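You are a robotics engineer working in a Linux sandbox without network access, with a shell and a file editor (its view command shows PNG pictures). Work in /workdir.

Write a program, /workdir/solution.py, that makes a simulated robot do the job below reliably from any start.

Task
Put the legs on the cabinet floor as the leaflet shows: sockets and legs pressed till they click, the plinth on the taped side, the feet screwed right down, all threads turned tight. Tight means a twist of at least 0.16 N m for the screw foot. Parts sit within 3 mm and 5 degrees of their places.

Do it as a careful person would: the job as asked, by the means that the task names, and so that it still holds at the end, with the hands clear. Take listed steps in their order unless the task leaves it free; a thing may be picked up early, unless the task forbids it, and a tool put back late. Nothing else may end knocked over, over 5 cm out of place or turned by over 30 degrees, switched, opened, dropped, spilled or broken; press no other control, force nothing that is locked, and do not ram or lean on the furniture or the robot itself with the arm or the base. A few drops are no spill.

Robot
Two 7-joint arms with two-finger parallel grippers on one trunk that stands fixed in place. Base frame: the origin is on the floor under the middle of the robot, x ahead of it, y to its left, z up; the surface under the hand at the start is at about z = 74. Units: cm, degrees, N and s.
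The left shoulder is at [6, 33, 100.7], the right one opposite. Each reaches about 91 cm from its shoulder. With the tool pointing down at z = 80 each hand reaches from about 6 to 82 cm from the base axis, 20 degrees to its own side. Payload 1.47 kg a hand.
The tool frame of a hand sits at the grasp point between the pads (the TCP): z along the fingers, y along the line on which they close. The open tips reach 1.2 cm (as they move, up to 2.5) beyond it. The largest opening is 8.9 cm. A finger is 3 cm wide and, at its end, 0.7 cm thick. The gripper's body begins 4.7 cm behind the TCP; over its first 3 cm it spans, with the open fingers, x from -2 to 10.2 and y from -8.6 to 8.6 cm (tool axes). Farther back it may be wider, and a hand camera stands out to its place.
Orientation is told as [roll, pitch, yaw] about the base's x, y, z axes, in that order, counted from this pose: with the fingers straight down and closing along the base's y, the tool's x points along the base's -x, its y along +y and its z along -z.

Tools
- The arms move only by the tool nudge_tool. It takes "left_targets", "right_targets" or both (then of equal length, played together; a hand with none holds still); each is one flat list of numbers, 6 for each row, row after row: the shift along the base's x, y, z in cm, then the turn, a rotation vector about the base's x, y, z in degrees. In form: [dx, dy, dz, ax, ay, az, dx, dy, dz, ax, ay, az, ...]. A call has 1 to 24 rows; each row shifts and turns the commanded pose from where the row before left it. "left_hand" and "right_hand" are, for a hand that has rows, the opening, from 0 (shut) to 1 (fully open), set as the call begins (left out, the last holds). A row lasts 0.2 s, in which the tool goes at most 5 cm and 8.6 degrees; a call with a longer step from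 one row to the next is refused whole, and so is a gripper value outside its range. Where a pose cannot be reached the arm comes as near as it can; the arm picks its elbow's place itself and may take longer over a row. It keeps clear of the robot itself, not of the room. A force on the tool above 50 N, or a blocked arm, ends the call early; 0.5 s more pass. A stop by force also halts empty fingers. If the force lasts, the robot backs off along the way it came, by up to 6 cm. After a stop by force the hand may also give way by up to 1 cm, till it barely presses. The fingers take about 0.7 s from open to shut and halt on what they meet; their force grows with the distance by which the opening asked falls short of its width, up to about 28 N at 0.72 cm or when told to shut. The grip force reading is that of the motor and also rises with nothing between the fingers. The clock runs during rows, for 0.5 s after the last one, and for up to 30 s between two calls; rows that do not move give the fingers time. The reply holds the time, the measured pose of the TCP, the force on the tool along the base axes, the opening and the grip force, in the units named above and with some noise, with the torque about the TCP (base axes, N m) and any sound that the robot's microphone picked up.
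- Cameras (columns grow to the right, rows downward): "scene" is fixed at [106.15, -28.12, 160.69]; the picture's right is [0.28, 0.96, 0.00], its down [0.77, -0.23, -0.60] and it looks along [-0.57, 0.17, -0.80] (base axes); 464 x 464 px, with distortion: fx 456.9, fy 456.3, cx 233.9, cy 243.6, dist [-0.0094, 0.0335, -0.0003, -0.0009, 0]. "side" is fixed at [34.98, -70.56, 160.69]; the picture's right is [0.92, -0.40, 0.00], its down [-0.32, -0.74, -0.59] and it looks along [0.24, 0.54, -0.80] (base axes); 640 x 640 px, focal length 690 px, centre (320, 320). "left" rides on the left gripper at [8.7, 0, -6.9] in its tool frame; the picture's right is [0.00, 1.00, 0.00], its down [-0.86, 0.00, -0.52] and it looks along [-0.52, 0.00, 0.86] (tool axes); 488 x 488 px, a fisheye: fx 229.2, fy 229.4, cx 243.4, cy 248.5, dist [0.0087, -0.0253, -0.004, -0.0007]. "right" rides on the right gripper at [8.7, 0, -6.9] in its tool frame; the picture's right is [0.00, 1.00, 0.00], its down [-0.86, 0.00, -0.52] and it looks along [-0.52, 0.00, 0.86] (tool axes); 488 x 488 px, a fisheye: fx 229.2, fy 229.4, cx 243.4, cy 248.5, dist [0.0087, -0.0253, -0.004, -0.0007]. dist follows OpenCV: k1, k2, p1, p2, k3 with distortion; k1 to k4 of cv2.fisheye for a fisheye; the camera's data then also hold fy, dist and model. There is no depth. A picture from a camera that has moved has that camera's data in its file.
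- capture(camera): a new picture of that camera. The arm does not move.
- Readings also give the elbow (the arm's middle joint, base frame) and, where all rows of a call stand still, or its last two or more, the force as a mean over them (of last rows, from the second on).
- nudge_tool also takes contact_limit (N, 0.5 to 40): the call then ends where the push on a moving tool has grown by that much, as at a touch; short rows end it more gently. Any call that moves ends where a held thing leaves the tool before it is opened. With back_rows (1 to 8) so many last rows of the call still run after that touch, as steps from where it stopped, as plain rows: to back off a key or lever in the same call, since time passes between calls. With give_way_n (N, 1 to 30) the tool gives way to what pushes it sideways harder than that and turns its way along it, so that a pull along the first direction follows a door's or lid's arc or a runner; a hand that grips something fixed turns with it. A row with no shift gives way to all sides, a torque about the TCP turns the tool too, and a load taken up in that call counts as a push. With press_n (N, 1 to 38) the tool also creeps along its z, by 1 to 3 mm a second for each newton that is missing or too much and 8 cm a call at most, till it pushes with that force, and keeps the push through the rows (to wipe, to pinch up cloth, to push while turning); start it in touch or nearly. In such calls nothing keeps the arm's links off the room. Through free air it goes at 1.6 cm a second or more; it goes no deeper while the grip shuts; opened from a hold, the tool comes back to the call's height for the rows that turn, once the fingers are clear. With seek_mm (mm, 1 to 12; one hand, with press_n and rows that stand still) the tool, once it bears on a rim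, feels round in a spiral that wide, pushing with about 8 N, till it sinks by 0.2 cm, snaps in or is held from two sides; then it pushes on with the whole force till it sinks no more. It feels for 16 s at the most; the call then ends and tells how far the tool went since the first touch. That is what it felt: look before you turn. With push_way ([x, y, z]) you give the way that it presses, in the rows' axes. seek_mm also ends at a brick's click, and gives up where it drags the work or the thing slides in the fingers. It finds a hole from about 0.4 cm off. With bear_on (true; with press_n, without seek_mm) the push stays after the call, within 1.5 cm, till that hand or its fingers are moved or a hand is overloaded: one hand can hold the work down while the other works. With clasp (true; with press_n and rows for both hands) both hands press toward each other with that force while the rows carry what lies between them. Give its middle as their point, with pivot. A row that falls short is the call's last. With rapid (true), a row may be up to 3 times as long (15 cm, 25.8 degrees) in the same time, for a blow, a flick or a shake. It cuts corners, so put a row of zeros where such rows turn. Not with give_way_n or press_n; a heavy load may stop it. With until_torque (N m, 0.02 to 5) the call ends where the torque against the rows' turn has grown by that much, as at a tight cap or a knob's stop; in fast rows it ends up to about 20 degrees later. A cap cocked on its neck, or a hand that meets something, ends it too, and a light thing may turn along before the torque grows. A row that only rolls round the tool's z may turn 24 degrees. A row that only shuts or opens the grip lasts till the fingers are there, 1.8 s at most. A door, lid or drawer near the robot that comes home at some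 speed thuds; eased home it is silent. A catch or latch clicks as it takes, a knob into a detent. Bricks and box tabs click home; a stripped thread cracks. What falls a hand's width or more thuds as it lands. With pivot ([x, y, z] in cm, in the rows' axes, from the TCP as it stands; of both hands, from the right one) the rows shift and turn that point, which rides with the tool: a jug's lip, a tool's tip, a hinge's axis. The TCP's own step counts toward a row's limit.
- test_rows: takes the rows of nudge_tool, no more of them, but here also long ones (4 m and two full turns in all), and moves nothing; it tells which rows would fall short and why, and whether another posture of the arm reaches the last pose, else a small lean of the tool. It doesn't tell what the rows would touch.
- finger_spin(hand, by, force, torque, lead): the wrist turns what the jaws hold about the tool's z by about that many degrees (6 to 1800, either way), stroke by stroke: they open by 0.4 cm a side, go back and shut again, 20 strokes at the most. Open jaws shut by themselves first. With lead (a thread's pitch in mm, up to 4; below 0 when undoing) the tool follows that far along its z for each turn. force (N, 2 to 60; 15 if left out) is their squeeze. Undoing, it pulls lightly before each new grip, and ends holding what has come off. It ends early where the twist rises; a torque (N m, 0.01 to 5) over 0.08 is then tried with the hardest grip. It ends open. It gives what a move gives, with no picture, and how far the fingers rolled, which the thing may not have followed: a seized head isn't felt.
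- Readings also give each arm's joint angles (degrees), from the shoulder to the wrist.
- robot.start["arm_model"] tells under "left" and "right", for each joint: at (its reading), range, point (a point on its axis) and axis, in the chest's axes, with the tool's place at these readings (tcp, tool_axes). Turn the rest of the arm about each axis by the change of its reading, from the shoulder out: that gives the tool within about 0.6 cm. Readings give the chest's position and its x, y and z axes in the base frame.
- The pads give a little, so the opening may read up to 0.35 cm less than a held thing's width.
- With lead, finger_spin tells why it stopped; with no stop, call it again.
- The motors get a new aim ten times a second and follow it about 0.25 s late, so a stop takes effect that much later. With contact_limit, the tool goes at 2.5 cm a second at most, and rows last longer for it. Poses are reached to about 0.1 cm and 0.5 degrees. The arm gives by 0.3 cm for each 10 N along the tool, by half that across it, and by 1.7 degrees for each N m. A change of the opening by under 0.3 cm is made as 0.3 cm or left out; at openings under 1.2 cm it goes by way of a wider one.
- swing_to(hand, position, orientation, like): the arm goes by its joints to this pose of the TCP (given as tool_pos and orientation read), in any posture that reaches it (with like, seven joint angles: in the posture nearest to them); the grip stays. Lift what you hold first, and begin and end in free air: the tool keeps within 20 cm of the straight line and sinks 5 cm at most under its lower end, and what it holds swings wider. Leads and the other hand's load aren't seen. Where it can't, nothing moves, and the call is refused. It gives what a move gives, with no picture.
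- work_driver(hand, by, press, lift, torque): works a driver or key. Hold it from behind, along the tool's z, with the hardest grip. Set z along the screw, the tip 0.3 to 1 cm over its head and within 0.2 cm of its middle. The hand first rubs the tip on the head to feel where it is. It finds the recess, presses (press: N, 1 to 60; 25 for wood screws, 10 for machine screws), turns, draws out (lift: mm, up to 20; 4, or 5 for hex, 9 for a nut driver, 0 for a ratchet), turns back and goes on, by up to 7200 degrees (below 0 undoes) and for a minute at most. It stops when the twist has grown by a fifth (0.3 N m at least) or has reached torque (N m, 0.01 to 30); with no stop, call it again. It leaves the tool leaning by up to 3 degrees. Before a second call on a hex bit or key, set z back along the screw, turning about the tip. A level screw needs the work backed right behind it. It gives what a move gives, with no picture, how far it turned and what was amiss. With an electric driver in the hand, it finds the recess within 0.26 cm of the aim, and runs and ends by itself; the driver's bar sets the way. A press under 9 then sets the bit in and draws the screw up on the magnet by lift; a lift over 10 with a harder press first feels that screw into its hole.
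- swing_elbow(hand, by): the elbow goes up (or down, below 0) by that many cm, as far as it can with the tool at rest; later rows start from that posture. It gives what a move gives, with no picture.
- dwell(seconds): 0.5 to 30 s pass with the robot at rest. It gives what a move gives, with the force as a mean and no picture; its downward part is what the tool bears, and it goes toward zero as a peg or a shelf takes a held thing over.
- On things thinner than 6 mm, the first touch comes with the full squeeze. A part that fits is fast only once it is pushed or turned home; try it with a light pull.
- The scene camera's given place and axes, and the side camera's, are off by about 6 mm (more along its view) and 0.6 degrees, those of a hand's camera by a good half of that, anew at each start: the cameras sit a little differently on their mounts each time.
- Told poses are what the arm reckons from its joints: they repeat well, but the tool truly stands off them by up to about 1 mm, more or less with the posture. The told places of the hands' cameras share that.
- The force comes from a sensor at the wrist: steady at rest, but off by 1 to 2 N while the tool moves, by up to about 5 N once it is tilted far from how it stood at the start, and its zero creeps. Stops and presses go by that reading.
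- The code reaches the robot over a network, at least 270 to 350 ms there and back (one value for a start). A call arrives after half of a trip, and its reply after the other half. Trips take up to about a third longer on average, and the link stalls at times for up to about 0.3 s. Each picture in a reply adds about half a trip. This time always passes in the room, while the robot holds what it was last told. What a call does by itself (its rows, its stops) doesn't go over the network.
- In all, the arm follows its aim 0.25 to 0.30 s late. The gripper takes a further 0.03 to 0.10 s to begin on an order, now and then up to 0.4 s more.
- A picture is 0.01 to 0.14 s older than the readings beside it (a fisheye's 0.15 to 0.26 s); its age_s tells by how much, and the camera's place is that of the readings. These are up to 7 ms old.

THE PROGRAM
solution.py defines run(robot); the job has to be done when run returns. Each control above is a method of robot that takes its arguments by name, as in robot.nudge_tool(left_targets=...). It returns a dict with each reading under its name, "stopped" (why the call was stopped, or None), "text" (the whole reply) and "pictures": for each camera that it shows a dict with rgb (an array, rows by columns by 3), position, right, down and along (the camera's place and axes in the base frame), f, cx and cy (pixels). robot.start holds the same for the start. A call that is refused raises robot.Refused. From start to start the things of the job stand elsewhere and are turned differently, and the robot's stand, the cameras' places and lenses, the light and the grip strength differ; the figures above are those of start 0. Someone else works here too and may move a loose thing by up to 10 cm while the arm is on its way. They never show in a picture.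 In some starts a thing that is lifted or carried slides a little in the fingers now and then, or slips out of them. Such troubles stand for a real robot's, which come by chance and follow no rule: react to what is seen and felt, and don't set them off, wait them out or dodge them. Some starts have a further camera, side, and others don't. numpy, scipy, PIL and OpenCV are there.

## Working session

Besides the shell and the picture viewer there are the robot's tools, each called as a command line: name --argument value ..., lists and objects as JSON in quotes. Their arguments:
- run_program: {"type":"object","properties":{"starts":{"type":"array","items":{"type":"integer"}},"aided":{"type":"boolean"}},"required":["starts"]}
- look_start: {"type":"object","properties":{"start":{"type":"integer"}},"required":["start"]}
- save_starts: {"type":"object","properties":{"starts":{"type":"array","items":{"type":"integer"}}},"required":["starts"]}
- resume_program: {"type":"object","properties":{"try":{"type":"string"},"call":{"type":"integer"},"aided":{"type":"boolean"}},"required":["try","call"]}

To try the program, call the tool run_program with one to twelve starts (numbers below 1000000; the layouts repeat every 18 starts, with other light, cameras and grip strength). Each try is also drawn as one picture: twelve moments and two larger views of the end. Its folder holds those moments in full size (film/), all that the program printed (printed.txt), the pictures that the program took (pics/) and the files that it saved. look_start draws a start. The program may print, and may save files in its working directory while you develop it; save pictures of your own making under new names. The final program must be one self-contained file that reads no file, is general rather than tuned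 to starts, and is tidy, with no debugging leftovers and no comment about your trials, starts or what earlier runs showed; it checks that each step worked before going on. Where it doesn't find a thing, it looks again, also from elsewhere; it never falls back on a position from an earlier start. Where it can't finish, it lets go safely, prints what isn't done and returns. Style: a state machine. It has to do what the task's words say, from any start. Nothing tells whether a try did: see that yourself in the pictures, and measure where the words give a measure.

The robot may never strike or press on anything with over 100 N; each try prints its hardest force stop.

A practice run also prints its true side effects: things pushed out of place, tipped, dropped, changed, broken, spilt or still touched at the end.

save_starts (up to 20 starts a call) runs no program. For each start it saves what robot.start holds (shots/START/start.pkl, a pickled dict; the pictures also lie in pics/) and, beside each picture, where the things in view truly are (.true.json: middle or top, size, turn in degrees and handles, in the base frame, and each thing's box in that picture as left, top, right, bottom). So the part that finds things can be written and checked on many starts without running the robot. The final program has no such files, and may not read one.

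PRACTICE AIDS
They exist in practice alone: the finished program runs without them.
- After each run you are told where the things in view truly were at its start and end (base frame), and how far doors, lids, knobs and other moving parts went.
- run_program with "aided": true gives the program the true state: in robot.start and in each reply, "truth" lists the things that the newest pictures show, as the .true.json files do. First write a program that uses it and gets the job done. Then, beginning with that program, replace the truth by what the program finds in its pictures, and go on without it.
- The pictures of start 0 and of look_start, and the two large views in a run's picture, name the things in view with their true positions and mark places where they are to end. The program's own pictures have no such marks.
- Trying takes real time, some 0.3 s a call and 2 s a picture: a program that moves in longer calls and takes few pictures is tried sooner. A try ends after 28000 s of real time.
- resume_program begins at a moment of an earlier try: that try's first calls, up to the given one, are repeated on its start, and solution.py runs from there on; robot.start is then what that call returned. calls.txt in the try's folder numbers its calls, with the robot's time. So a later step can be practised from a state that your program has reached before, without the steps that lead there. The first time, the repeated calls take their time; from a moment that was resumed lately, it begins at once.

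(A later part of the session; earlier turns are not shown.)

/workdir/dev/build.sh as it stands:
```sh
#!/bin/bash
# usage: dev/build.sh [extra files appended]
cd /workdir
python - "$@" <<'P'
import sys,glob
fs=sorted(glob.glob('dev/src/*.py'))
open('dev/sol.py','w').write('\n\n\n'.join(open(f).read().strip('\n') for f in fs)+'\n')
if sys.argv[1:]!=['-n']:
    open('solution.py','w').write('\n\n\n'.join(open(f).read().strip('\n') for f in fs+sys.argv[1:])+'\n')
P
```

```bash
cd /workdir; cat dev/src/80_job.py
```

```text
# --------------------------------------------------------------------------
# The job, as a state machine
# --------------------------------------------------------------------------

SAFE_HEIGHT = 87.5
MOST_SETBACKS = 24

# Where a hand looks from: ahead and outward of the panel's middle, height, roll and lean in degrees.
PANEL_LOOKS = [(0, 0, 102, -130, 0), (0, 0, 91, -90, 0), (0, 0, 91, 0, 25), (0, 0, 91, 120, 0)]
TABLE_LOOKS = [(-8, 28, 97, 120, 0), (8, 30, 97, 60, 0), (8, 30, 97, -60, 0), (-8, 30, 97, -120, 0)]
WIDER_LOOKS = [(-16, 10, 97, -60, 0), (-14, 42, 99, 0, 0), (14, 46, 99, 110, 10), (22, 22, 99, -110, 20)]
SEARCH_LOOKS = [(-6, 4, 106, 120, 0), (4, 22, 106, 0, 10), (4, 4, 106, -120, 0)]
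FINAL_LOOKS = [(-6, 16, 95, 110, 0), (6, 16, 95, -110, 0), (0, 0, 93, 0, 20)]
MIDDLE_OF_TABLE = np.array((56.0, 0.0))

# How far above its rest a part first meets the rim that it has to pass, and how far it may slide while pushed.
LEAD_INS = {SOCKET: 1.1, LEG: 2.4, PLINTH: 4.2, FOOT: 0.45}
SLIDES = {SOCKET: 1.6, LEG: 0.5, PLINTH: 0.5, FOOT: 0.5}
PUSHES = {SOCKET: 40, LEG: 40, PLINTH: 8, FOOT: 25}
CLICKING = (SOCKET, LEG)
SEATED = 0.25

# What is tried in turn where a part meets the rim: turns of a socket in degrees; shifts and turns of the plinth.
SOCKET_TRIES = (0, 0, 5, -5)
PLINTH_TRIES = [(0, 0, 0), (0.25, 0, 0), (-0.25, 0, 0), (0, 0.25, 0), (0, -0.25, 0), (0, 0, 1.4), (0, 0, -1.4),
                (0.35, 0.3, 0), (-0.35, 0.3, 0), (0.35, -0.3, 0), (-0.35, -0.3, 0)]

# Twists of a foot in N m: it runs free below the first, is tight from the second, and at its stop from the third.
FREE_TWIST, TIGHT_TWIST, STOP_TWIST = 0.12, 0.2, 0.36


class Job:
    """Each state is a method that does one step and gives the next state."""

    def __init__(self, robot):
        self.link = Link(robot)
        self.arms = [Arm(self.link, side) for side in ("left", "right")]
        self.bench = Bench()
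        self.parked, self.gauged = set(), set()
        self.failures = []
        self.setbacks = self.attempts = self.blind_surveys = self.clicks_before = 0
        self.move = self.held = self.origin = self.goal = self.key = self.turning = None

    def run(self):
        state = self.find_panel
        while state:
            try:
                state = state()
            except (Trouble, self.link.robot.Refused) as trouble:
                state = self.setback(trouble, self.recover)

    def setback(self, what, state):
        print("Setback:", what)
        self.setbacks += 1
        return state if self.setbacks < MOST_SETBACKS else self.finish

    # ---- Getting about and looking

    def park(self, arm):
        if arm not in self.parked:
            self.go(arm, arm.rolled_pose((44, 47 * arm.outward, 103), -arm.outward * 100 * DEG), WIDEST)
            arm.regain_posture()
            self.parked.add(arm)

    def travel(self, arm, goal, width):
        for other in self.arms:
            if other is not arm:
                self.park(other)
        self.parked.discard(arm)
        self.go(arm, goal, width)

    def way(self, arm, start, goal, width):
        if self.held is None:
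            return route(arm, start, goal, obstacles_of(self.bench.things), width)
        load = carry(self.held, skin(self.move.part.kind.shapes, 1.0))
        return route(arm, start, goal, obstacles_of(self.bench.apart_from(self.move.part)), self.move.grasp.width, load)

    def go(self, arm, goal, width):
        """Takes the hand to the goal by a free way; a width of None leaves the grip as it is."""
        poses = self.way(arm, arm.aim, goal, width)
        if not arm.can_follow(poses) and self.held is None:
            arm.follow(self.way(arm, arm.aim, arm.rolled_pose((46, 30 * arm.outward, 104), arm.roll(goal)), width))
            arm.regain_posture()
            poses = self.way(arm, arm.aim, goal, width)
        if not arm.can_follow(poses):
            self.failures.append((arm, goal))
            raise Trouble(f"the {arm.side} arm cannot get there")
        arm.follow(poses, width)

    def screens(self, arm):
        return [shape for other in self.arms if other is not arm for shape in other.shapes]

    def look(self, arm):
        return arm.picture(self.screens(arm))

    def follow_panel(self, view):
        """Finds the panel in the view.  Gives its motion since it was last seen."""
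        before = self.bench.panel.pose
        if not self.bench.track_panel([view]):
            raise Trouble("the panel is not where it was")
        return self.bench.panel.pose @ inverse(before)

    def tour(self, looks, middle=None):
        """Views of both hands from round the panel's middle."""
        views = []
        middle = self.bench.panel.pose[:2, 3] if middle is None else middle
        for arm in sorted(self.arms, key=lambda arm: arm in self.parked):
            for ahead, outward, height, roll, lean in looks:
                way = middle + (ahead, outward * arm.outward) - arm.shoulder[:2]
                place = arm.shoulder[:2] + unit(way) * np.clip(np.linalg.norm(way), 32, 66)
                try:
                    self.travel(arm, arm.rolled_pose((*place, height), roll * arm.outward * DEG, lean * DEG), WIDEST)
                except Trouble as trouble:
                    print("A look is left out:", trouble)
                    continue
                views.append(self.look(arm))
        return views

    # ---- States: taking in the bench

    def find_panel(self):
        views = [arm.view_of(self.link.robot.start, self.screens(arm)) for arm in self.arms] * (self.setbacks == 0)
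        self.bench.panel = find_panel(views) if views else None
        if not self.bench.panel:
            views += self.tour(SEARCH_LOOKS, MIDDLE_OF_TABLE)
            self.bench.panel = find_panel(views)
        if not self.bench.panel:
            return self.setback("the panel is not in sight", self.find_panel if self.setbacks < 2 else self.finish)
        self.bench.leaflet = find_leaflet(views, self.bench.panel)
        return self.calibrate

    def calibrate(self):
        bench = self.bench
        views = self.tour(PANEL_LOOKS + TABLE_LOOKS)
        calibrate([arm.camera for arm in self.arms], bench.panel, views, [])
        if agreement([bench.panel], views) < 0.7:
            return self.setback("the views of the panel do not agree", self.find_panel)
        bench.leaflet = find_leaflet(views, bench.panel) or bench.leaflet
        return self.take_stock(views)

    def survey(self):
        views = self.tour(PANEL_LOOKS[1:] + TABLE_LOOKS)
        if not self.bench.track_panel(views):
            return self.setback("the panel is not where it was", self.survey)
        return self.take_stock(views)

    def take_stock(self, views):
        self.bench.take_stock(views)
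        if self.bench.missing():
            self.bench.take_stock(views + self.tour(WIDER_LOOKS))
        return self.choose

    def choose(self):
        bench = self.bench
        self.key = next((key for key in bench.fitted if key not in bench.home), None)
        if self.key:
            return self.reach_foot if self.key[0] is FOOT else self.press
        kind = bench.due_kind()
        if not kind:
            return self.inspect
        self.move, self.attempts = bench.next_move(self.arms, kind, self.failures), 0
        if self.move:
            self.blind_surveys = 0
            return self.pick
        self.blind_surveys += 1
        return self.setback(f"no {kind.name} can be taken", self.survey if self.blind_surveys < 3 else self.finish)

    # ---- Holding a part

    def is_holding(self):
        return self.held is not None and abs(self.move.arm.width - self.move.grasp.width) < 0.3

    def check_hold(self):
        if not self.is_holding():
            raise Trouble(f"the {self.move.part.kind.name} is not in the fingers")

    def over(self, tool):
        return shifted(tool, Z * max(HOVER, LEAD_INS[self.move.part.kind] + 2.2))

    def height(self):
        """How far the held part is above its place."""
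        return self.move.arm.pose[2, 3] - self.move.place[2, 3]

    def has_clicked(self):
        return self.link.clicks > self.clicks_before

    def lift_off(self):
        """Lifts the held part a little.  If something holds it back, puts it down again and tells so."""
        arm, low = self.move.arm, self.move.arm.aim
        rise = arm.line(Z * 1.4, 0.5)
        arm.follow(rise + rise[-1:] * 2)
        if arm.force[2] > -3.3:
            return True
        arm.follow(arm.line(low[:3, 3] - arm.aim[:3, 3], 0.5))
        return False

    def lower(self, depth):
        self.move.arm.touch_down(depth, 2.5, 0.15)
        self.let_go()

    def let_go(self):
        arm = self.move.arm
        self.held = None
        arm.set_width(self.move.grasp.opening)
        arm.follow(arm.line(Z * HOVER, 1.7))

    # ---- States: moving one part

    def pick(self):
        move, arm, part, bench = self.move, self.move.arm, self.move.part, self.bench
        offset = inverse(part.pose) @ move.pick
        self.travel(arm, shifted(move.pick, Z * max(HOVER, SAFE_HEIGHT - move.pick[2, 3])), move.grasp.opening)
        if not bench.confirm(part, [self.look(arm)]):
            return self.setback(f"the {part.kind.name} is not where it was", self.survey)
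        move.pick = part.pose @ offset
        arm.follow(paced([arm.aim, shifted(move.pick, Z * HOVER)]))
        if arm.touch_down(HOVER, 5):
            self.failures.append((arm, move.pick))
            raise Trouble(f"the fingers met something over the {part.kind.name}")
        self.held, self.origin = inverse(offset), part.pose
        self.goal = inverse(bench.panel.pose) @ move.place @ self.held
        onward = self.way(arm, self.over(move.pick), self.over(move.place), None)
        if not arm.can_follow([self.over(move.pick)] + onward + [move.place]):
            self.failures.append((arm, move.place))
            self.let_go()
            return self.setback(f"the {arm.side} arm could not bring the {part.kind.name}", self.choose)
        arm.tare()
        arm.set_width(0)
        if not (self.is_holding() and self.lift_off()):
            self.failures.append((arm, move.pick))
            self.let_go()
            return self.setback(f"the fingers could not take the {part.kind.name}", self.survey)
        arm.follow(arm.line(Z * 1.2, 0.6) + paced([shifted(arm.aim, Z * 1.2), self.over(move.pick)]))
        return self.carry

    def carry(self):
        self.go(self.move.arm, self.over(self.move.place), None)
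        return self.aim

    def aim(self):
        """Sees how the part sits in the fingers and where the panel is, and corrects the place by both."""
        move, arm, part, bench = self.move, self.move.arm, self.move.part, self.bench
        view = self.look(arm)
        self.check_hold()
        part.pose = arm.pose @ self.held
        fit_in_hand(part, arm.pose, view, shapes_of(bench.apart_from(part)), self.attempts > 0)
        self.held = inverse(arm.pose) @ part.pose
        self.follow_panel(view)
        twist = flat_pose(0, 0, 0, SOCKET_TRIES[self.attempts] * DEG * (part.kind is SOCKET))
        move.place = bench.panel.pose @ self.goal @ twist @ inverse(self.held)
        if gap(move.place, arm.aim) > 1.5:
            return self.carry
        return self.set_down if move.end.site is None else self.insert

    def set_down(self):
        move, arm = self.move, self.move.arm
        arm.follow(paced([arm.aim, self.over(move.place), shifted(move.place, Z * 1.2)]))
        move.part.pose = move.place @ self.held
        self.lower(1.8)
        return self.choose

    def insert(self):
        """Lowers the part onto its site, feeling round for the way in where it meets the rim."""
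        move, arm, kind = self.move, self.move.arm, self.move.part.kind
        above = shifted(move.place, Z * (LEAD_INS[kind] + 1.0))
        self.clicks_before = self.link.clicks
        arm.follow(paced([arm.aim, self.over(move.place), above]) + [above] * 2)
        arm.tare()
        is_in = self.feel_for_legs() if kind is PLINTH else self.feel_for_hole(LEAD_INS[kind])
        self.check_hold()
        return self.push_home if is_in or self.has_clicked() else self.retry

    def feel_for_hole(self, lead_in):
        arm = self.move.arm
        if not arm.touch_down(lead_in + 2.0, 6, 0.25) or not self.is_holding():
            return False
        return self.height() < 0.55 * lead_in or arm.seek() or self.height() < 0.55 * lead_in

    def feel_for_legs(self):
        """Lowers the plinth lightly, at one small offset after another, until both rings pass the legs' tops."""
        move, arm, lead_in = self.move, self.move.arm, LEAD_INS[PLINTH]
        rings = move.place @ self.held @ pose_of(Y * RING_OFFSET)
        for x, y, yaw in PLINTH_TRIES:
            place = rings @ flat_pose(x, y, 0, yaw * DEG) @ inverse(rings) @ move.place
            clear = min(max(self.height(), lead_in) + 0.5, lead_in + 1.6)
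            arm.follow(paced([arm.aim, shifted(arm.aim, Z * (clear - self.height())), shifted(place, Z * clear)]))
            arm.touch_down(clear - lead_in + 1.3, 3, 0.13)
            if self.height() < lead_in - 1.0:
                arm.touch_down(lead_in, 7, 0.25)
                return True
        return False

    def push_home(self):
        move, arm, kind = self.move, self.move.arm, self.move.part.kind
        if kind is not FOOT and not self.has_clicked():
            arm.bear_down(PUSHES[kind], move.place[2, 3] - SLIDES[kind])
        if kind in CLICKING and not self.has_clicked() and (kind is SOCKET or self.height() > 1.2):
            return self.retry
        is_home = self.has_clicked() if kind in CLICKING else kind is PLINTH and abs(self.height()) < SEATED
        self.bench.note_fitted(move.part, move.end.site, is_home)
        self.let_go()
        return self.choose

    def retry(self):
        move, arm = self.move, self.move.arm
        self.check_hold()
        if not self.lift_off():
            self.bench.note_fitted(move.part, move.end.site, False)
            self.let_go()
            return self.choose
        arm.follow(arm.line(Z * (self.over(move.place)[2, 3] - arm.aim[2, 3]), 1.0))
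        self.attempts += 1
        return self.setback(f"the {move.part.kind.name} missed its place",
                            self.aim if self.attempts < len(SOCKET_TRIES) else self.put_back)

    def put_back(self):
        """Sets the held part down where it was taken or, failing that, where it is."""
        move, arm = self.move, self.move.arm
        self.failures.append((arm, move.place))
        try:
            if self.lift_off():
                self.go(arm, self.over(self.origin @ inverse(self.held)), None)
        except Trouble as trouble:
            print("It cannot be taken back:", trouble)
        self.lower(arm.aim[2, 3] - TABLE_TOP)
        return self.survey if self.setbacks < MOST_SETBACKS else self.finish

    def press(self):
        """Presses a fitted part home with the fingertips on its top, and so gauges its height."""
        bench, (kind, _), part = self.bench, self.key, self.bench.fitted[self.key]
        arm, width, tool = best_touch(self.arms, part, obstacles_of(bench.apart_from(part)), self.failures)
        self.travel(arm, shifted(tool, Z * (HOVER + LEAD_INS[kind])), width)
        tool = self.follow_panel(self.look(arm)) @ tool
        self.clicks_before, start = self.link.clicks, LEAD_INS[kind] + 1.0
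        arm.follow(paced([arm.aim, shifted(tool, Z * start)]) + [shifted(tool, Z * start)] * 2)
        arm.tare()
        if not arm.touch_down(start + 0.8, 3, 0.2):
            del bench.fitted[self.key]
            raise Trouble(f"the {kind.name} is not on its site")
        arm.bear_down(PUSHES[kind], tool[2, 3] - 0.8)
        rise = arm.pose[2, 3] - tool[2, 3]
        arm.follow(arm.line(Z * HOVER, 1.7))
        if self.has_clicked() or rise < SEATED:
            bench.home.add(self.key)
            self.gauged.add(self.key)
            return self.choose
        if kind is not FOOT:
            bench.loosen(self.key, rise)
        return self.setback(f"the {kind.name} does not go home", self.choose)

    # ---- States: screwing a foot down

    def thread_left(self):
        return self.turning.foot.pose[2, 3] - self.bench.seat(*self.key)[2, 3]

    def reach_foot(self):
        bench, foot = self.bench, self.bench.fitted[self.key]
        turning = self.turning = best_turning(self.arms, foot, obstacles_of(bench.apart_from(foot)), self.failures)
        arm = turning.arm
        self.travel(arm, shifted(foot.pose @ turning.start, Z * HOVER), turning.grasp.opening)
        self.follow_panel(self.look(arm))
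        arm.follow(paced([arm.aim, shifted(foot.pose @ turning.start, Z * HOVER)]))
        if arm.touch_down(HOVER, 5):
            raise Trouble("the fingers met something over the foot")
        while turning.stroke > 60 * DEG and not arm.can_follow(turning.arc(turning.stroke, STROKE_STEP)):
            turning.stroke -= 2 * STROKE_STEP
        turning.is_snug = self.thread_left() < 0.15
        return self.grip_foot

    def grip_foot(self):
        turning, arm = self.turning, self.turning.arm
        if turning.total > 2 * math.pi * (THREAD_LENGTH / THREAD_PITCH + 2):
            raise Trouble("a foot does not get tight")
        arm.tare()
        arm.set_width(0)
        if abs(arm.width - turning.grasp.width) > 0.3:
            raise Trouble("the foot is not in the fingers")
        return self.tighten if turning.is_snug else self.stroke

    def stroke(self):
        """Turns the foot with a light push, following it down its thread, until the stroke ends or the twist rises."""
        turning, arm, start = self.turning, self.turning.arm, self.turning.arm.aim
        sink = min(max(self.thread_left(), 0), turning.stroke / (2 * math.pi) * THREAD_PITCH)
        stop = arm.nudge(turning.arc(turning.stroke, 8 * DEG, sink + 0.1), until_torque=0.15)
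        turning.angle = min(turning.stroke, (0.2 - turn_between(start, arm.aim)[2]) % (2 * math.pi) - 0.2)
        turning.foot.pose = shifted(turning.foot.pose, -Z * sink * turning.angle / turning.stroke)
        turning.is_snug = bool(stop)
        return self.tighten if stop else self.return_stroke

    def tighten(self):
        """Turns on in small steps until the foot is at its stop, or is tight and takes the panel along."""
        turning, arm, twists = self.turning, self.turning.arm, []
        while turning.is_snug and turning.angle < turning.stroke + 6 * DEG:
            turning.angle += 1.5 * DEG
            arm.follow([turned(arm.aim, -Z * 1.5 * DEG, turning.foot.pose[:3, 3])] * 3)
            twists.append(arm.twist)
            if twists[-1] > STOP_TWIST or (len(twists) > 24 and min(twists[-24:]) > TIGHT_TWIST):
                return self.leave_foot
            turning.is_snug = len(twists) < 6 or max(twists[-4:]) > FREE_TWIST
        return self.return_stroke

    def return_stroke(self):
        turning, arm = self.turning, self.turning.arm
        is_upright = arm.aim[2, 2] < -0.999
        arm.follow([arm.aim] * 2 + turning.arc(0, (20 if is_upright else 8) * DEG), turning.grasp.opening, rapid=is_upright)
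        turning.total, turning.angle = turning.total + turning.angle, 0.0
        return self.grip_foot

    def leave_foot(self):
        """Lets go of the tight foot.  It is gauged unless it has been turned down the whole of its thread."""
        turning, arm = self.turning, self.turning.arm
        arm.set_width(turning.grasp.opening)
        arm.follow(arm.line(Z * HOVER, 1.7))
        turning.foot.pose = self.bench.seat(*self.key)
        if (turning.total + turning.angle) / (2 * math.pi) * THREAD_PITCH < THREAD_LENGTH - 0.15:
            return self.press
        self.bench.home.add(self.key)
        return self.choose

    # ---- States: setbacks and the end

    def recover(self):
        for arm in self.arms:
            arm.aim = arm.pose
        if self.is_holding():
            return self.put_back
        self.held = None
        for arm in self.arms:
            if arm not in self.parked:
                arm.set_width(min(WIDEST, arm.width + 1.2))
                arm.follow(arm.line(Z * max(1.0, 93 - arm.aim[2, 3]), 2))
        return self.survey if self.bench.panel else self.find_panel

    def inspect(self):
        """Looks whether every part is on its site, and whether the feet and the plinth are right down."""
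        bench, views = self.bench, self.tour(FINAL_LOOKS)
        if not bench.track_panel(views):
            return self.setback("the panel is not where it was", self.survey)
        for key, part in bench.fitted.items():
            score, rise = bench.sighting(part, views)
            if score < GONE:
                return self.setback(f"a {part.kind.name} is not on its site", self.survey)
            if part.kind not in CLICKING and rise > SEATED and key not in self.gauged:
                bench.home.discard(key)
        return self.setback("a part stands too high", self.choose) if bench.undone() else self.finish

    def finish(self):
        try:
            if self.is_holding():
                return self.put_back()
            self.held = None
            for arm in self.arms:
                self.park(arm)
        except (Trouble, self.link.robot.Refused) as trouble:
            print("The hands could not be cleared:", trouble)
        undone = self.bench.undone()
        print("Not fitted home: " + ", ".join(undone) if undone else "The job is done.")
        return None


def run(robot):
    Job(robot).run()
```

```bash
cd /workdir; cat dev/src/70_bench.py dev/src/50_arms.py; cat dev/log.py
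```

```text
# --------------------------------------------------------------------------
# What is known about the bench
# --------------------------------------------------------------------------

ORDER = (SOCKET, LEG, PLINTH, FOOT)
GONE, THERE = 0.3, 0.62


class Bench:
    """The things on the table: the panel with what is fitted to it, the loose parts and the rest.

    A fitted part is known by its kind and site.  It is home once it has clicked, is tight or is right down.
    """

    def __init__(self):
        self.panel = self.leaflet = None
        self.boards = [None, None]
        self.loose = []
        self.fitted = {}
        self.home = set()
        self.doubted = []

    @property
    def assembly(self):
        return [self.panel] + list(self.fitted.values())

    @property
    def things(self):
        return [thing for thing in self.assembly + [self.leaflet] + self.boards + self.loose if thing]

    def apart_from(self, *things):
        return [thing for thing in self.things if thing not in things]

    def open_sites(self, kind):
        return [site for site in range(len(SEATS[kind])) if (kind, site) not in self.fitted]

    def seat(self, kind, site):
        return self.panel.pose @ SEATS[kind][site]

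    def rest_on(self, kind, site):
        """Where a part is left on its site; a foot stands on its thread until it is turned."""
        return shifted(self.seat(kind, site), Z * THREAD_LENGTH * (kind is FOOT))

    def move_panel(self, pose):
        motion = pose @ inverse(self.panel.pose)
        for thing in self.assembly:
            thing.pose = motion @ thing.pose

    def fit_panel(self, views, reach):
        return fit(self.assembly, views, shapes_of(self.apart_from(*self.assembly)), ON_SURFACE, reach)

    def track_panel(self, views):
        """Fits the assembly to the views, searching for it if it has moved far.  Tells whether it was found."""
        before = self.panel.pose
        if self.fit_panel(views, 1.0) > 0.62:
            return True
        found = [(self.fit_panel(views, 0.5) + 0.05, self.panel.pose)]
        for pose in itertools.chain(*panel_places(views, 0.4)[:2]):
            if np.linalg.norm(turn_between(before, pose)) < 60 * DEG:
                self.move_panel(pose)
                found.append((self.fit_panel(views, 1.5), self.panel.pose))
        best = best_of(found, 0.55)
        self.move_panel(before if best is None else best)
        return best is not None

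    def sighting(self, part, views):
        """How well the views show a part at about its pose, and how much higher than that."""
        trial = Thing(part.kind, part.pose)
        others = shapes_of(self.apart_from(part))
        score = fit([trial], nearest_views(views, part.middle, 8), others, (0.2, 0.2, 0.5, 0, 0, 0), 0.6)
        return score, trial.pose[2, 3] - part.pose[2, 3]

    def check_sites(self, views):
        """Forgets the fitted parts that are gone, and notes those that have dropped onto their sites."""
        for key, part in list(self.fitted.items()):
            if self.sighting(part, views)[0] < GONE:
                del self.fitted[key]
                self.home.discard(key)
        kind = self.due_kind()
        for site in self.open_sites(kind) if kind else ():
            part = Thing(kind, self.rest_on(kind, site))
            score, rise = self.sighting(part, views)
            if score > THERE and rise < 0.7:
                self.fitted[kind, site] = Thing(kind, shifted(part.pose, Z * min(rise, 0) * (kind is FOOT)))

    def take_stock(self, views):
        """Finds the loose parts and their boards anew."""
        self.loose = []
        self.check_sites(views)
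        known = self.assembly + [self.leaflet] * bool(self.leaflet)
        if self.open_sites(PLINTH):
            self.loose += filter(None, [find_plinth(views, shapes_of(known))])
        kinds = [kind for kind in (SOCKET, LEG, FOOT) if self.open_sites(kind)]
        self.loose += [part for part in find_parts(views, self.panel, known + self.loose, kinds)
                       if sum(math.dist(part.middle, place) < 1 for place in self.doubted) < 2]
        self.boards = [find_board(slots, self.loose, board) for slots, board in zip(BOARD_SLOTS, self.boards)]
        for part in self.loose:
            if part.kind is SOCKET and is_in_slot(part):
                part.pose = flat_pose(*part.pose[:3, 3], yaw_of(self.boards[0].pose) + 90 * DEG)

    def confirm(self, part, views):
        """Fits a loose part to close views.  Tells whether it is where it was thought to be."""
        before, middle = part.pose, part.middle
        slack = (1.5, 1.5, 0, 0, 0, 0.2 * (part.kind is PLINTH or abs(before[2, 2]) < 0.99))
        if fit([part], views, shapes_of(self.apart_from(part)) + [TABLE], slack, 0.7) > 0.55 and gap(before, part.pose) < 0.8:
            return True
        self.doubted.append(middle)
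        return False

    def note_fitted(self, part, site, is_home):
        self.loose.remove(part)
        part.pose = self.rest_on(part.kind, site)
        self.fitted[part.kind, site] = part
        if is_home:
            self.home.add((part.kind, site))

    def loosen(self, key, rise):
        """Notes that a fitted part stands too high on its site, so that it is to be taken and fitted anew."""
        part = self.fitted.pop(key)
        part.pose = shifted(part.pose, Z * rise)
        self.loose.append(part)

    def due_kind(self):
        return next((kind for kind in ORDER if self.open_sites(kind)), None)

    def undone(self):
        counts = [(sum((kind, site) not in self.home for site in range(len(SEATS[kind]))), kind) for kind in ORDER]
        return [f"{count} x {kind.name}" for count, kind in counts if count]

    def missing(self):
        return [kind for kind in ORDER if sum(part.kind is kind for part in self.loose) < len(self.open_sites(kind))]

    def stops(self, kind, obstacles, failures):
        """Free spots on the panel where a part can be set down to be taken anew."""
        stops = []
        for rest, place in itertools.product(STOP_RESTS[kind], ((0, 0.5), (-4, 0.5), (4, 0.5), (0, 5), (0, -4))):
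            for yaw in np.arange(0, 360, 20 if len(rest.yaws) > 1 else 360) * DEG:
                part = Thing(kind, self.panel.pose @ flat_pose(*place, 0, yaw) @ rest.pose)
                if clearance(obstacles, skin(part.shapes[:2], 1.5) + Z * 0.7) > 0.6:
                    stops.append(Spot(part, obstacles, failures))
        return stops

    def next_move(self, arms, kind, failures):
        """The move to make now, so that all parts of this kind get to their sites with the least strain."""
        parts, sites = [part for part in self.loose if part.kind is kind], self.open_sites(kind)
        costs, moves = np.zeros((len(parts), len(sites))), {}
        for row, part in enumerate(parts):
            obstacles = obstacles_of(self.apart_from(part))
            start, stops = Spot(part, obstacles, failures), self.stops(kind, obstacles, failures)
            for column, site in enumerate(sites):
                end = Spot(Thing(kind, self.rest_on(kind, site)), obstacles, failures, site)
                costs[row, column], moves[row, column] = cheapest_chain(
                    arms, start, end, () if is_in_slot(part) and len(parts) > 1 else stops)
        pairs = [pair for pair in zip(*linear_sum_assignment(np.minimum(costs, 100))) if moves[pair].arm]
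        return max((moves[pair] for pair in pairs), default=None,
                   key=lambda move: (not is_in_slot(move.part), move.cost))
# --------------------------------------------------------------------------
# The arms
# --------------------------------------------------------------------------

WRIST_BACK, WRIST_SIDE, FULL_STRETCH = 24.7, 7.6, 64.9
MOST_ROWS = 24


class Trouble(Exception):
    """A step did not go as planned."""


def tool_pose(place, yaw, tilt=(0, 0, 0)):
    """The tool turned from straight down, first about the vertical and then by the tilt."""
    return pose_of(place, turn(np.asarray(tilt, float)) @ turn(Z * yaw) @ DOWNWARD)


def yaw_and_tilt(tool):
    tilt = tilt_of(-tool[:3, 2])
    return yaw_of(turn(-tilt) @ tool[:3, :3] @ DOWNWARD), tilt


class Arm:
    """One arm.  It keeps the commanded pose, from which the robot counts its rows."""

    def __init__(self, link, side):
        self.link, self.side = link, side
        self.outward = 1 if side == "left" else -1
        chest = pose_of(link.reply["chest position"], np.array(link.reply["chest axes"]).T)
        self.shoulder = carry(chest, link.robot.start["arm_model"][side]["point"][0])
        self.aim = self.pose
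        self.camera = Camera()
        self.force_zero = self.torque_zero = np.zeros(3)

    def reading(self, name):
        return np.array(self.link.reply[f"{self.side}_{name}"], float)

    @property
    def pose(self):
        axes = Rotation.from_euler("xyz", self.reading("orientation"), degrees=True).as_matrix()
        return pose_of(self.reading("tool_pos"), axes @ DOWNWARD)

    @property
    def width(self):
        return float(self.reading("width"))

    def stretch(self, tools):
        """The distance from the shoulder to the wrist for these tool poses."""
        way = tools[..., :3, 3] - WRIST_BACK * tools[..., :3, 2] - self.shoulder
        along = (way * tools[..., :3, 2]).sum(axis=-1)
        across = np.sqrt(np.maximum((way ** 2).sum(axis=-1) - along ** 2, 0))
        return np.hypot(along, across - WRIST_SIDE)

    def bearing(self, tools):
        way = tools[..., :3, 3] - WRIST_BACK * tools[..., :3, 2] - self.shoulder
        return np.arctan2(way[..., 1], way[..., 0])

    def roll(self, tools):
        """About the last joint's angle: zero with the camera on the side away from the shoulder."""
        camera, up = tools[..., :3, 0], -tools[..., :3, 2]
        level = camera - camera[..., 2:] / np.maximum(1 + up[..., 2:], 1e-6) * (up + Z)
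        return wrap(np.arctan2(level[..., 1], level[..., 0]) - self.bearing(tools))

    def strain(self, tools):
        """How awkward these tool poses are for the arm; infinite for those that it cannot take."""
        stretch = np.maximum(self.stretch(tools), self.stretch(tools + np.outer(np.eye(4)[2], np.eye(4)[3]) * 4))
        lean = np.arccos(np.clip(-tools[..., 2, 2], -1, 1)) / DEG
        bearing, roll = self.bearing(tools), np.abs(self.roll(tools)) / DEG
        aside = np.abs(tools[..., 1, 2] * np.cos(bearing) - tools[..., 0, 2] * np.sin(bearing))
        strain = (lean / 25) ** 2 + (np.maximum(stretch - 60, 0) / 3) ** 2 + (roll / 140) ** 8 + (1.5 * aside) ** 2
        return np.where((stretch < FULL_STRETCH - 0.8) & (lean < 56) & (roll < 165 - 50 * aside), strain, np.inf)

    def within_reach(self, tool, margin=0.5):
        """The pose, drawn toward the shoulder as far as need be."""
        while self.stretch(tool) > FULL_STRETCH - margin:
            tool = shifted(tool, turn(Z * self.bearing(tool)) @ X * -0.2)
        return tool

    def rolled_pose(self, place, roll, lean=0.0):
        """The tool at a place with this roll, its body leaning toward the shoulder."""
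        bearing = self.bearing(tool_pose(place, 0))
        return tool_pose(place, bearing + math.pi + roll, turn(Z * bearing) @ Y * -lean)

    def regain_posture(self):
        """Swings the elbow up and outward, where the joints are far from their limits; the tool stays."""
        angles = Rotation.from_matrix(self.aim[:3, :3] @ DOWNWARD).as_euler("xyz", degrees=True)
        last = self.outward * self.roll(self.aim) / DEG + 20
        try:
            self.link.call("swing_to", hand=self.side, position=self.aim[:3, 3].tolist(), orientation=angles.tolist(),
                           like=[-75.0, 25.0, 50.0, 115.0, -20.0, 80.0, float(last)])
        except self.link.robot.Refused:
            return
        self.aim = self.pose

    def sweep(self, start, end, is_present=False):
        """Poses from start to end on a straight line, rolling the way that the wrist allows."""
        (yaw, tilt), (end_yaw, end_tilt) = yaw_and_tilt(start), yaw_and_tilt(end)
        roll = self.roll(start)
        if is_present:
            joint = self.outward * self.reading("joint angles")[6] * DEG
            roll = joint + wrap(roll - joint) if abs(roll) > 2 else roll
        spin = self.bearing(end) + self.roll(end) - self.bearing(start) - roll
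        shift = end[:3, 3] - start[:3, 3]
        angle = abs(spin) + np.linalg.norm(end_tilt - tilt)
        count = max(1, math.ceil(max(np.linalg.norm(shift) / 3.5, angle / (8 * DEG))))
        return [tool_pose(start[:3, 3] + shift * part, yaw + spin * part, tilt + (end_tilt - tilt) * part)
                for part in np.arange(1, count + 1) / count]

    def rows(self, poses):
        """Rounded steps from the aim through the poses, each of which makes up for the rounding before it."""
        rows, pose = [], self.aim
        for goal in poses:
            shift, spin = (goal[:3, 3] - pose[:3, 3]).round(2), (turn_between(pose, goal) / DEG).round(1)
            pose = pose_of(pose[:3, 3] + shift, turn(spin * DEG) @ pose[:3, :3])
            rows += shift.tolist() + spin.tolist()
        return rows

    def can_follow(self, poses):
        picks = np.unique(np.linspace(0, len(poses) - 1, MOST_ROWS).round().astype(int))
        try:
            reply = self.link.call("test_rows", **{self.side + "_targets": self.rows([poses[i] for i in picks])})
        except self.link.robot.Refused:
            return False
        return "fall short" not in reply["text"]

    def nudge(self, poses, width=None, **options):
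        """Sets the opening and goes through the poses.  Tells why it stopped, or None."""
        if width is not None:
            options[self.side + "_hand"] = min(1.0, width / WIDEST)
        for first in range(0, len(poses), MOST_ROWS):
            batch = poses[first:first + MOST_ROWS]
            reply = self.link.call("nudge_tool", **{self.side + "_targets": self.rows(batch)}, **options)
            options.pop(self.side + "_hand", None)
            stop = reply["stopped"] or ("out of reach" if "out of reach" in reply["text"] else None)
            self.aim = self.pose if stop else batch[-1]
            if stop:
                return stop
        return None

    def follow(self, poses, width=None, **options):
        """Goes through the poses in free air."""
        stop = self.nudge(poses, width, **options)
        if stop:
            raise Trouble(f"the {self.side} arm stopped: {stop}")

    def line(self, shift, step):
        count = max(1, math.ceil(np.linalg.norm(shift) / step))
        return [shifted(self.aim, shift * (row + 1) / count) for row in range(count)]

    def picture(self, screens):
        """A view taken at rest; the own gripper and the screens hide part of it."""
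        self.link.call("dwell", seconds=0.5)
        if math.dist(self.aim[:3, 3], self.pose[:3, 3]) > 0.2 or np.linalg.norm(turn_between(self.aim, self.pose)) > DEG:
            self.aim = self.pose
        return self.view_of(self.link.call("capture", camera=self.side), screens)

    def view_of(self, reply, screens):
        own = [shape.at(self.pose) for shape in finger_shapes(self.width) + PALM]
        return View(reply["pictures"][self.side], self.camera, own + screens)

    @property
    def shapes(self):
        return [shape.at(self.pose) for shape in finger_shapes(self.width) + PALM + WRIST]

    def set_width(self, width):
        self.nudge([self.aim] * 3, width)

    def touch_down(self, depth, force, step=0.4):
        """Lowers the tool by the depth at most.  Tells whether it touched something."""
        step = max(step, depth / MOST_ROWS + 1e-6)
        return self.nudge(self.line(-Z * depth, step), contact_limit=force) is not None

    def seek(self):
        """Feels round for the hole under the held part.  Tells whether the part sank into it."""
        stop = self.nudge([self.aim] * 3, press_n=12, seek_mm=4, push_way=[0, 0, -1])
        self.aim = self.pose
        return "sank" in str(stop)

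    def tare(self):
        self.force_zero, self.torque_zero = self.reading("force"), self.reading("torque")

    @property
    def force(self):
        return self.reading("force") - self.force_zero

    @property
    def twist(self):
        """The clockwise torque that the tool exerts about the vertical."""
        return (self.reading("torque") - self.torque_zero)[2]

    def bear_down(self, force, floor):
        """Pushes straight down, giving way to the sides, until a click, this force or this height.  Then eases off."""
        clicks = self.link.clicks
        for _ in range(14):
            if self.link.clicks > clicks or self.force[2] > force or self.pose[2, 3] < floor:
                break
            aside, down = np.clip(0.035 * self.force[:2], -0.3, 0.3), min(0.6, (force + 4 - self.force[2]) / 30)
            if self.nudge([shifted(self.aim, (*aside, -down))] * 3):
                break
        self.nudge(paced([self.aim, self.pose]) + [self.pose] * 2)


class Link:
    """The robot's controls, with its latest readings and the clicks that it has heard."""

    def __init__(self, robot):
        self.robot = robot
        self.reply = robot.start
        self.clicks = 0

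    def call(self, control, **arguments):
        reply = getattr(self.robot, control)(**arguments)
        if "left_tool_pos" in reply:
            self.reply = reply
        self.clicks += "snap" in str(reply.get("heard"))
        return reply
import pickle, time, traceback, os
CAP = 2700; _LOG = []; _VIEWS = []
def _p(p): return '(%.2f %.2f %.2f y%.1f t%.1f)' % (*p[:3, 3], yaw_of(p) / DEG, np.linalg.norm(tilt_of(p[:3, 2])) / DEG)
def _t(p):
    y, t = yaw_and_tilt(p); return '[%.2f %.2f %.2f y%.0f l%.0f]' % (*p[:3, 3], y / DEG, np.linalg.norm(t) / DEG)
_out = open('trace.txt', 'w')
def _w(*a): print(*a, file=_out, flush=True)
_call = Link.call
def _logged(self, control, **kw):
    try:
        r = _call(self, control, **kw)
    except self.robot.Refused as e:
        _w('      REFUSED', control, str(e)[:200]); raise
    self.n = getattr(self, 'n', 0) + 1
    if 'truth' in r and r['truth']: self.truth = r['truth']
    side = kw.get('hand') or kw.get('camera') or ('left' if 'left_targets' in kw else 'right' if 'right_targets' in kw else getattr(self, 'side', 'left'))
    self.side = side
    ex = [l[:170] for l in r['text'].split('\n') if l and not l.startswith(('left_', 'right_', 'chest', 'clock', 'left joints', 'right joints', 'stopped in row'))]
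    opts = ' '.join(f'{k[:7]}={round(v, 2) if isinstance(v, float) else v}' for k, v in kw.items() if not k.endswith('targets') and k not in ('hand', 'position', 'orientation', 'like', 'push_way'))
    rows = len(kw.get(side + '_targets', ())) // 6
    if 'left_tool_pos' in r:
        _w('    ', self.n, r['clock'], side[0], control[:5], rows, opts, r[side + '_tool_pos'], r[side + '_orientation'], 'F', r[side + '_force'], 'T', r[side + '_torque'], 'w', r[side + '_width'], 'q', [round(q) for q in r[side + '_joint angles']], r['stopped'] or '', *ex)
    elif control == 'test_rows':
        if 'fall short' in r['text']: _w('    ', self.n, 'test', r['text'][:400].replace('\n', ' | '))
    return r
Link.call = _logged
_KINDS = {'leg socket': SOCKET, 'cabinet leg': LEG, 'screw foot': FOOT, 'plinth board': PLINTH, 'cabinet floor panel': PANEL}
_MID = {SOCKET: (0, 0, 0.85), LEG: (0, 0, 3.9), FOOT: (0, 0, 1.6), PLINTH: (0, 2.8, 3.4), PANEL: (0, 0, -0.9)}
def _err(job, th):
    c = carry(th.pose, _MID[th.kind]); T = [t for t in getattr(job.link, 'truth', []) if _KINDS.get(t['name']) is th.kind]
    if not T: return ''
    t = min(T, key=lambda t: math.dist(t['centre'], c))
    return 'err %s true yaw %s tilt %s' % (np.round(c - t['centre'], 2), t['yaw'], t['tilt'])
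def _wrap_state(name):
    f = getattr(Job, name)
    def g(self, *a):
        t = time.time(); _w('==', name, 'call', getattr(self.link, 'n', 0), 'clock', self.link.reply['clock'])
        self.state = name
        if (self.link.reply['clock'] > CAP or self.setbacks > 11) and name != 'finish': print('CAPPED'); self.setbacks = 99; return self.finish
        try:
            return f(self, *a)
        except Trouble as e:
            _w('  TROUBLE', e); raise
        finally:
            m = self.move
            if name == 'choose' and m: _w('  move', m.start.part.kind.name, m.arm.side, 'cost %.1f' % m.cost, 'site', m.end.site, _p(m.start.part.pose), _t(m.pick), _t(m.place), '%.1fs' % (time.time() - t))
            if name == 'take_stock':
                _w('  stock %.1fs' % (time.time() - t), 'missing', [k.name for k in self.bench.missing()])
                for th in self.bench.things: _w('    ', th.kind.name, _p(th.pose))
            if name in ('choose', 'recover', 'finish'):
                pickle.dump(_VIEWS, open('views.pkl', 'wb'))
    g.__name__ = name
    setattr(Job, name, g)
for _n in 'find_panel calibrate survey take_stock choose pick carry aim set_down insert push_home retry press reach_foot tighten leave_foot recover inspect finish put_back'.split():
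    if hasattr(Job, _n): _wrap_state(_n)
_look = Job.look
def _looked(self, arm):
    global _JOB
    _JOB = self
    v = _look(self, arm)
    _VIEWS.append(dict(tag=self.state, n=self.link.n, side=arm.side, pic=v.picture, tool=arm.pose, width=arm.width, truth=getattr(self.link, 'truth', None),
                       other=self.arms[arm.side == 'left'].pose, mount=arm.camera.mount, held=self.held,
                       part=self.bench.things.index(self.move.start.part) if self.move and self.move.start.part in self.bench.things else None,
                       things=[(t.kind.name, t.pose) for t in self.bench.things], fitted=[(k.name, s, (k, s) in self.bench.home) for k, s in self.bench.fitted]))
    _w('   view', len(_VIEWS) - 1)
    return v
Job.look = _looked
_fit = fit
def fit(things, views, others, slack, *a, **k):
    b = things[0].pose; s = _fit(things, views, others, slack, *a, **k)
    if '_JOB' in globals() and _JOB.state in ('pick', 'aim', 'press', 'reach_foot', 'inspect', 'insert') and things[0].kind in _MID:
        _w('   fit', things[0].kind.name, '%.2f' % s, _p(things[0].pose), 'moved', np.round(things[0].pose[:3, 3] - b[:3, 3], 2), np.round(turn_between(b, things[0].pose) / DEG, 1), _err(_JOB, things[0]))
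    return s
_setback = Job.setback
def _sb(self, what, state):
    _w('  SETBACK', what); print(getattr(self.link, 'n', 0), end=' '); return _setback(self, what, state)
Job.setback = _sb
```

```bash
cd /workdir; dev/build.sh dev/log.py; cat dev/t2.py; cat dev/off.py; cat dev/x6.py
```

```text
from off import *
import time
out={}
for s,f in sets():
    V,cams=views_of(f); B=Bench()
    B.panel=P=find_panel(V[:2]); cal=[v for v in V if v.tag!='zone']
    calibrate(list(cams.values()),P,cal,[])
    B.leaflet=find_leaflet(cal,P); t=time.time()
    B.take_stock(V)
    T=truth(s); line=''
    for p in B.loose[1:]:
        c=carry(p.pose,{SOCKET:(0,0,0.85),LEG:(0,0,3.9),FOOT:(0,0,1.6)}[p.kind])
        tt=min((t for t in T if p.kind.name in t['name'].split()[-1]),key=lambda t:math.dist(t['centre'],c))
        e=c-tt['centre']; a=agreement([p],nearest_views(V,p.middle,6),shapes_of(B.apart_from(p)))
        if np.linalg.norm(e)>0.3 or tt['tilt'] or a<0.85: line+=' %s%.2f/%.2f'%(p.kind.name[0],np.linalg.norm(e),a)
        if np.linalg.norm(e)>0.4 or tt['tilt']: line+='<%.0f,%d>'%(yaw_of(p.pose@pose_of(axes=turn(Z*90*DEG)))/DEG-90,tt['yaw'])
    be=[min(math.dist(t['centre'][:2],b.pose[:2,3]) for t in T if t['name'] in('leg board','foot board')) for b in B.boards]
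    print(s,'%.1fs'%(time.time()-t),len(B.loose),[k.name for k in B.missing()],np.round(be,2),line)
    out[s]=([c.mount for c in cams.values()],[(t.kind.name,t.pose) for t in B.things])
pickle.dump(out,open('/workdir/dev/v/found.pkl','wb'))
import sys,glob,pickle,numpy as np,cv2
sys.path.insert(0,'/workdir/dev')
from sol import *
import sol
from truth import truth
class FakeArm0:
    def __init__(s,side): s.side=side; s.mount=np.eye(4); s.gains=np.ones(3)/140
def sets():
    return sorted((int(f.split('start')[1].split('/')[0]),f) for f in glob.glob('/workdir/runs/00[89]_start*/views.pkl'))
def views_of(f):
    L=pickle.load(open(f,'rb')); arms={s:Camera() for s in ('left','right')}
    V=[]
    for v in L:
        scr=[s.at(v['tool']) for s in finger_shapes(v['width'])+PALM]+[s.at(v['other']) for s in finger_shapes(8.9)+PALM+WRIST]
        w=View(v['pic'],arms[v['side']],scr); w.side=v["side"]; w.tag=v['tag']; w.tool=v['tool']; V.append(w)
    return V,arms
def sheet(ims,cols,size=None,out='/workdir/dev/v/a.png'):
    if size: ims=[cv2.resize(i,(size,size),interpolation=cv2.INTER_AREA) for i in ims]
    ims=list(ims)+[ims[0]*0]*(-len(ims)%cols)
    cv2.imwrite(out,np.vstack([np.hstack(ims[i:i+cols]) for i in range(0,len(ims),cols)])[...,::-1])
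def true_panel(s):
    t=[t for t in truth(s) if 'panel' in t['name']][0]
    return flat_pose(t['centre'][0],t['centre'][1],75.8,t['yaw']*DEG)
def draw(v,things,others=(),z=1,box=None):
    im=(255*np.clip(v.rgb/2.0,0,1)**0.7).astype(np.uint8)
    im=cv2.resize(im,None,fx=z,fy=z,interpolation=cv2.INTER_CUBIC)
    for t in things:
        oth=[s for o in things if o is not t for s in o.shapes]+list(others)
        for m in matches_of([t],[v],oth,0.2):
            ok=m.weights*(np.abs(m.misses())<1.2)>0.5
            for p,k in zip(m.pixels(),ok): cv2.circle(im,tuple(int(round(x*16)) for x in (p+0.5)*z-0.5),16 if z>1 else 10,(0,255,0) if k else (255,0,0),-1,cv2.LINE_AA,4)
    return im
def pr(p): return '(%.2f %.2f %.2f yaw %.1f tilt %.1f)'%(*p[:3,3],yaw_of(p)/DEG,np.linalg.norm(tilt_of(p[:3,2]))/DEG)
KINDS={k.name:k for k in (PANEL,SOCKET,LEG,FOOT,PLINTH,LEAFLET,BOARD)}
def loaded(s):
    V,cams=views_of(dict(sets())[s]); m,th=pickle.load(open('/workdir/dev/v/found.pkl','rb'))[s]
    for c,x in zip(cams.values(),m): c.mount=x
    return V,[Thing(KINDS[n],p) for n,p in th]
def true_parts(s):
    out=[]
    for t in truth(s):
        n=t['name'].split()[-1]
        if n in('socket','leg','foot') and t['tilt']==0:
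            k=KINDS[n]; z={'socket':76.4,'leg':75.4,'foot':round(t['centre'][2]-1.6,1)}[n]
            out.append(Thing(k,flat_pose(*t['centre'][:2],z,t['yaw']*DEG)))
    return out
_RUNS={}
def runviews(run):
    if run not in _RUNS: _RUNS[run]=(pickle.load(open(f'/workdir/runs/{run}/views.pkl','rb')),{s:Camera() for s in ('left','right')})
    return _RUNS[run]
def rv(run,i):
    L,cams=runviews(run); v=L[i]; cam=cams[v['side']]
    def mk(v):
        cam.mount=v['mount']
        scr=[s.at(v['tool']) for s in finger_shapes(v['width'])+PALM]+[s.at(v['other']) for s in finger_shapes(8.9)+PALM+WRIST]
        return View(v['pic'],cam,scr)
    if cam.gains is None: mk([u for u in L if u['side']==v['side']][0])
    w=mk(v); w.d=v; w.things=[Thing(KINDS[n],p) for n,p in v['things']]; w.part=w.things[v['part']] if v['part'] is not None else None
    if v['held'] is not None: w.part.pose=v['tool']@v['held']
    return w
def crop(v,im,pt,half,z):
    c=(v.project(np.array([pt]))[0]*z).astype(int); im=np.pad(im,((half,half),(half,half),(0,0)))
    c=np.clip(c,0,im.shape[0]-2*half-1)
    return im[c[1]:c[1]+2*half,c[0]:c[0]+2*half].copy()
def dim_mask(v,im):
    m=cv2.resize(v.is_open.astype(np.uint8),im.shape[1::-1],interpolation=cv2.INTER_NEAREST)
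    e=cv2.morphologyEx(m,cv2.MORPH_GRADIENT,np.ones((2,2),np.uint8))>0; im[e]=(255,255,0); return im
"""re-run surveys of old runs offline: panel tracking, site checks"""
from off import *
import off,time
def bench_from(d):
    B=Bench(); T=[Thing(KINDS[n],p.copy()) for n,p in d['things']]; B.panel=T[0]
    for t in T[1:]:
        if t.kind is LEAFLET: B.leaflet=t
        elif t.kind is BOARD: B.boards[B.boards.index(None)]=t
        else:
            s=[i for i in range(len(SEATS[t.kind])) if gap(B.seat(t.kind,i),t.pose)<0.05 and t.pose[2,3]-B.seat(t.kind,i)[2,3]<1.25]
            if s and B.leaflet is None: B.fitted[t.kind,s[0]]=t; B.home.add((t.kind,s[0]))
            else: B.loose.append(t)
    return B
def surveys(run):
    L,_=runviews(run); out=[]; i=0
    while i<len(L):
        if L[i]['tag']=='survey':
            j=i
            while j<len(L) and j<i+14 and L[j]['tag']=='survey': j+=1
            out.append(range(i,j)); i=j
        else: i+=1
    return out
if __name__=='__main__':
  for a in sys.argv[1:]:
    s,k=a.split(':'); run='011_start'+s; r=surveys(run)[int(k)]; V=[rv(run,i) for i in r]; B=bench_from(V[0].d); b=B.panel.pose; t=time.time()
    ok=B.track_panel(V); T=[x for v in V for x in v.d['truth'] if 'panel' in x['name']][-1]
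    print(a,ok,'moved %.1f %.0f'%(gap(b,B.panel.pose),np.linalg.norm(turn_between(b,B.panel.pose))/DEG),'err',np.round(B.panel.pose[:2,3]-T['centre'][:2],1),'%.0f'%(wrap(yaw_of(B.panel.pose)-T['yaw']*DEG)/DEG),'%.0fs'%(time.time()-t),
      ' '.join('%s%d:%.2f/%.1f'%(k[0].name[0],k[1],*B.sighting(p,V)) for k,p in B.fitted.items()),'| open',' '.join('%s%d:%.2f/%.1f'%(k.name[0],i,*B.sighting(Thing(k,B.rest_on(k,i)),V)) for k in [B.due_kind()] for i in B.open_sites(k)),flush=True)
    off._RUNS.clear()
```

```bash
cd /workdir/dev; timeout 550 python t2.py
```

```text
2 17.0s 13 [] [0.08 0.02]  l0.07/0.82<75,-15> l0.11/0.83 l0.12/0.85 l0.13/0.79
4 17.2s 13 [] [0.14 0.05]  l0.18/0.89<58,63> l0.16/0.84
5 15.0s 13 [] [0.17 0.3 ]  f0.34/0.98 l0.20/0.88<72,-18> l0.06/0.81 l0.09/0.85
8 15.4s 13 [] [0.11 0.14]  l0.16/0.81<15,17> l0.11/0.79 l0.09/0.81 l0.08/0.80
9 14.7s 13 [] [0.15 0.04]  l0.15/0.78<-268,2> l0.17/0.82 f0.12/0.94<6,-158>
10 14.7s 13 [] [0.05 0.07]  l0.11/0.87<86,-4>
11 16.3s 13 [] [0.07 0.16]  l0.06/0.82 l0.05/0.78
17 15.0s 13 [] [0.1  0.08]  l0.13/0.79<-269,1> f0.11/0.89<-175,23> l0.11/0.83 l0.10/0.75 l0.11/0.83
32 15.3s 13 [] [0.03 0.09]  l0.14/0.82<-194,76>
49 15.9s 13 [] [0.06 0.11]  l0.11/0.81<76,-14> l0.11/0.79 l0.05/0.84 l0.05/0.82
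```

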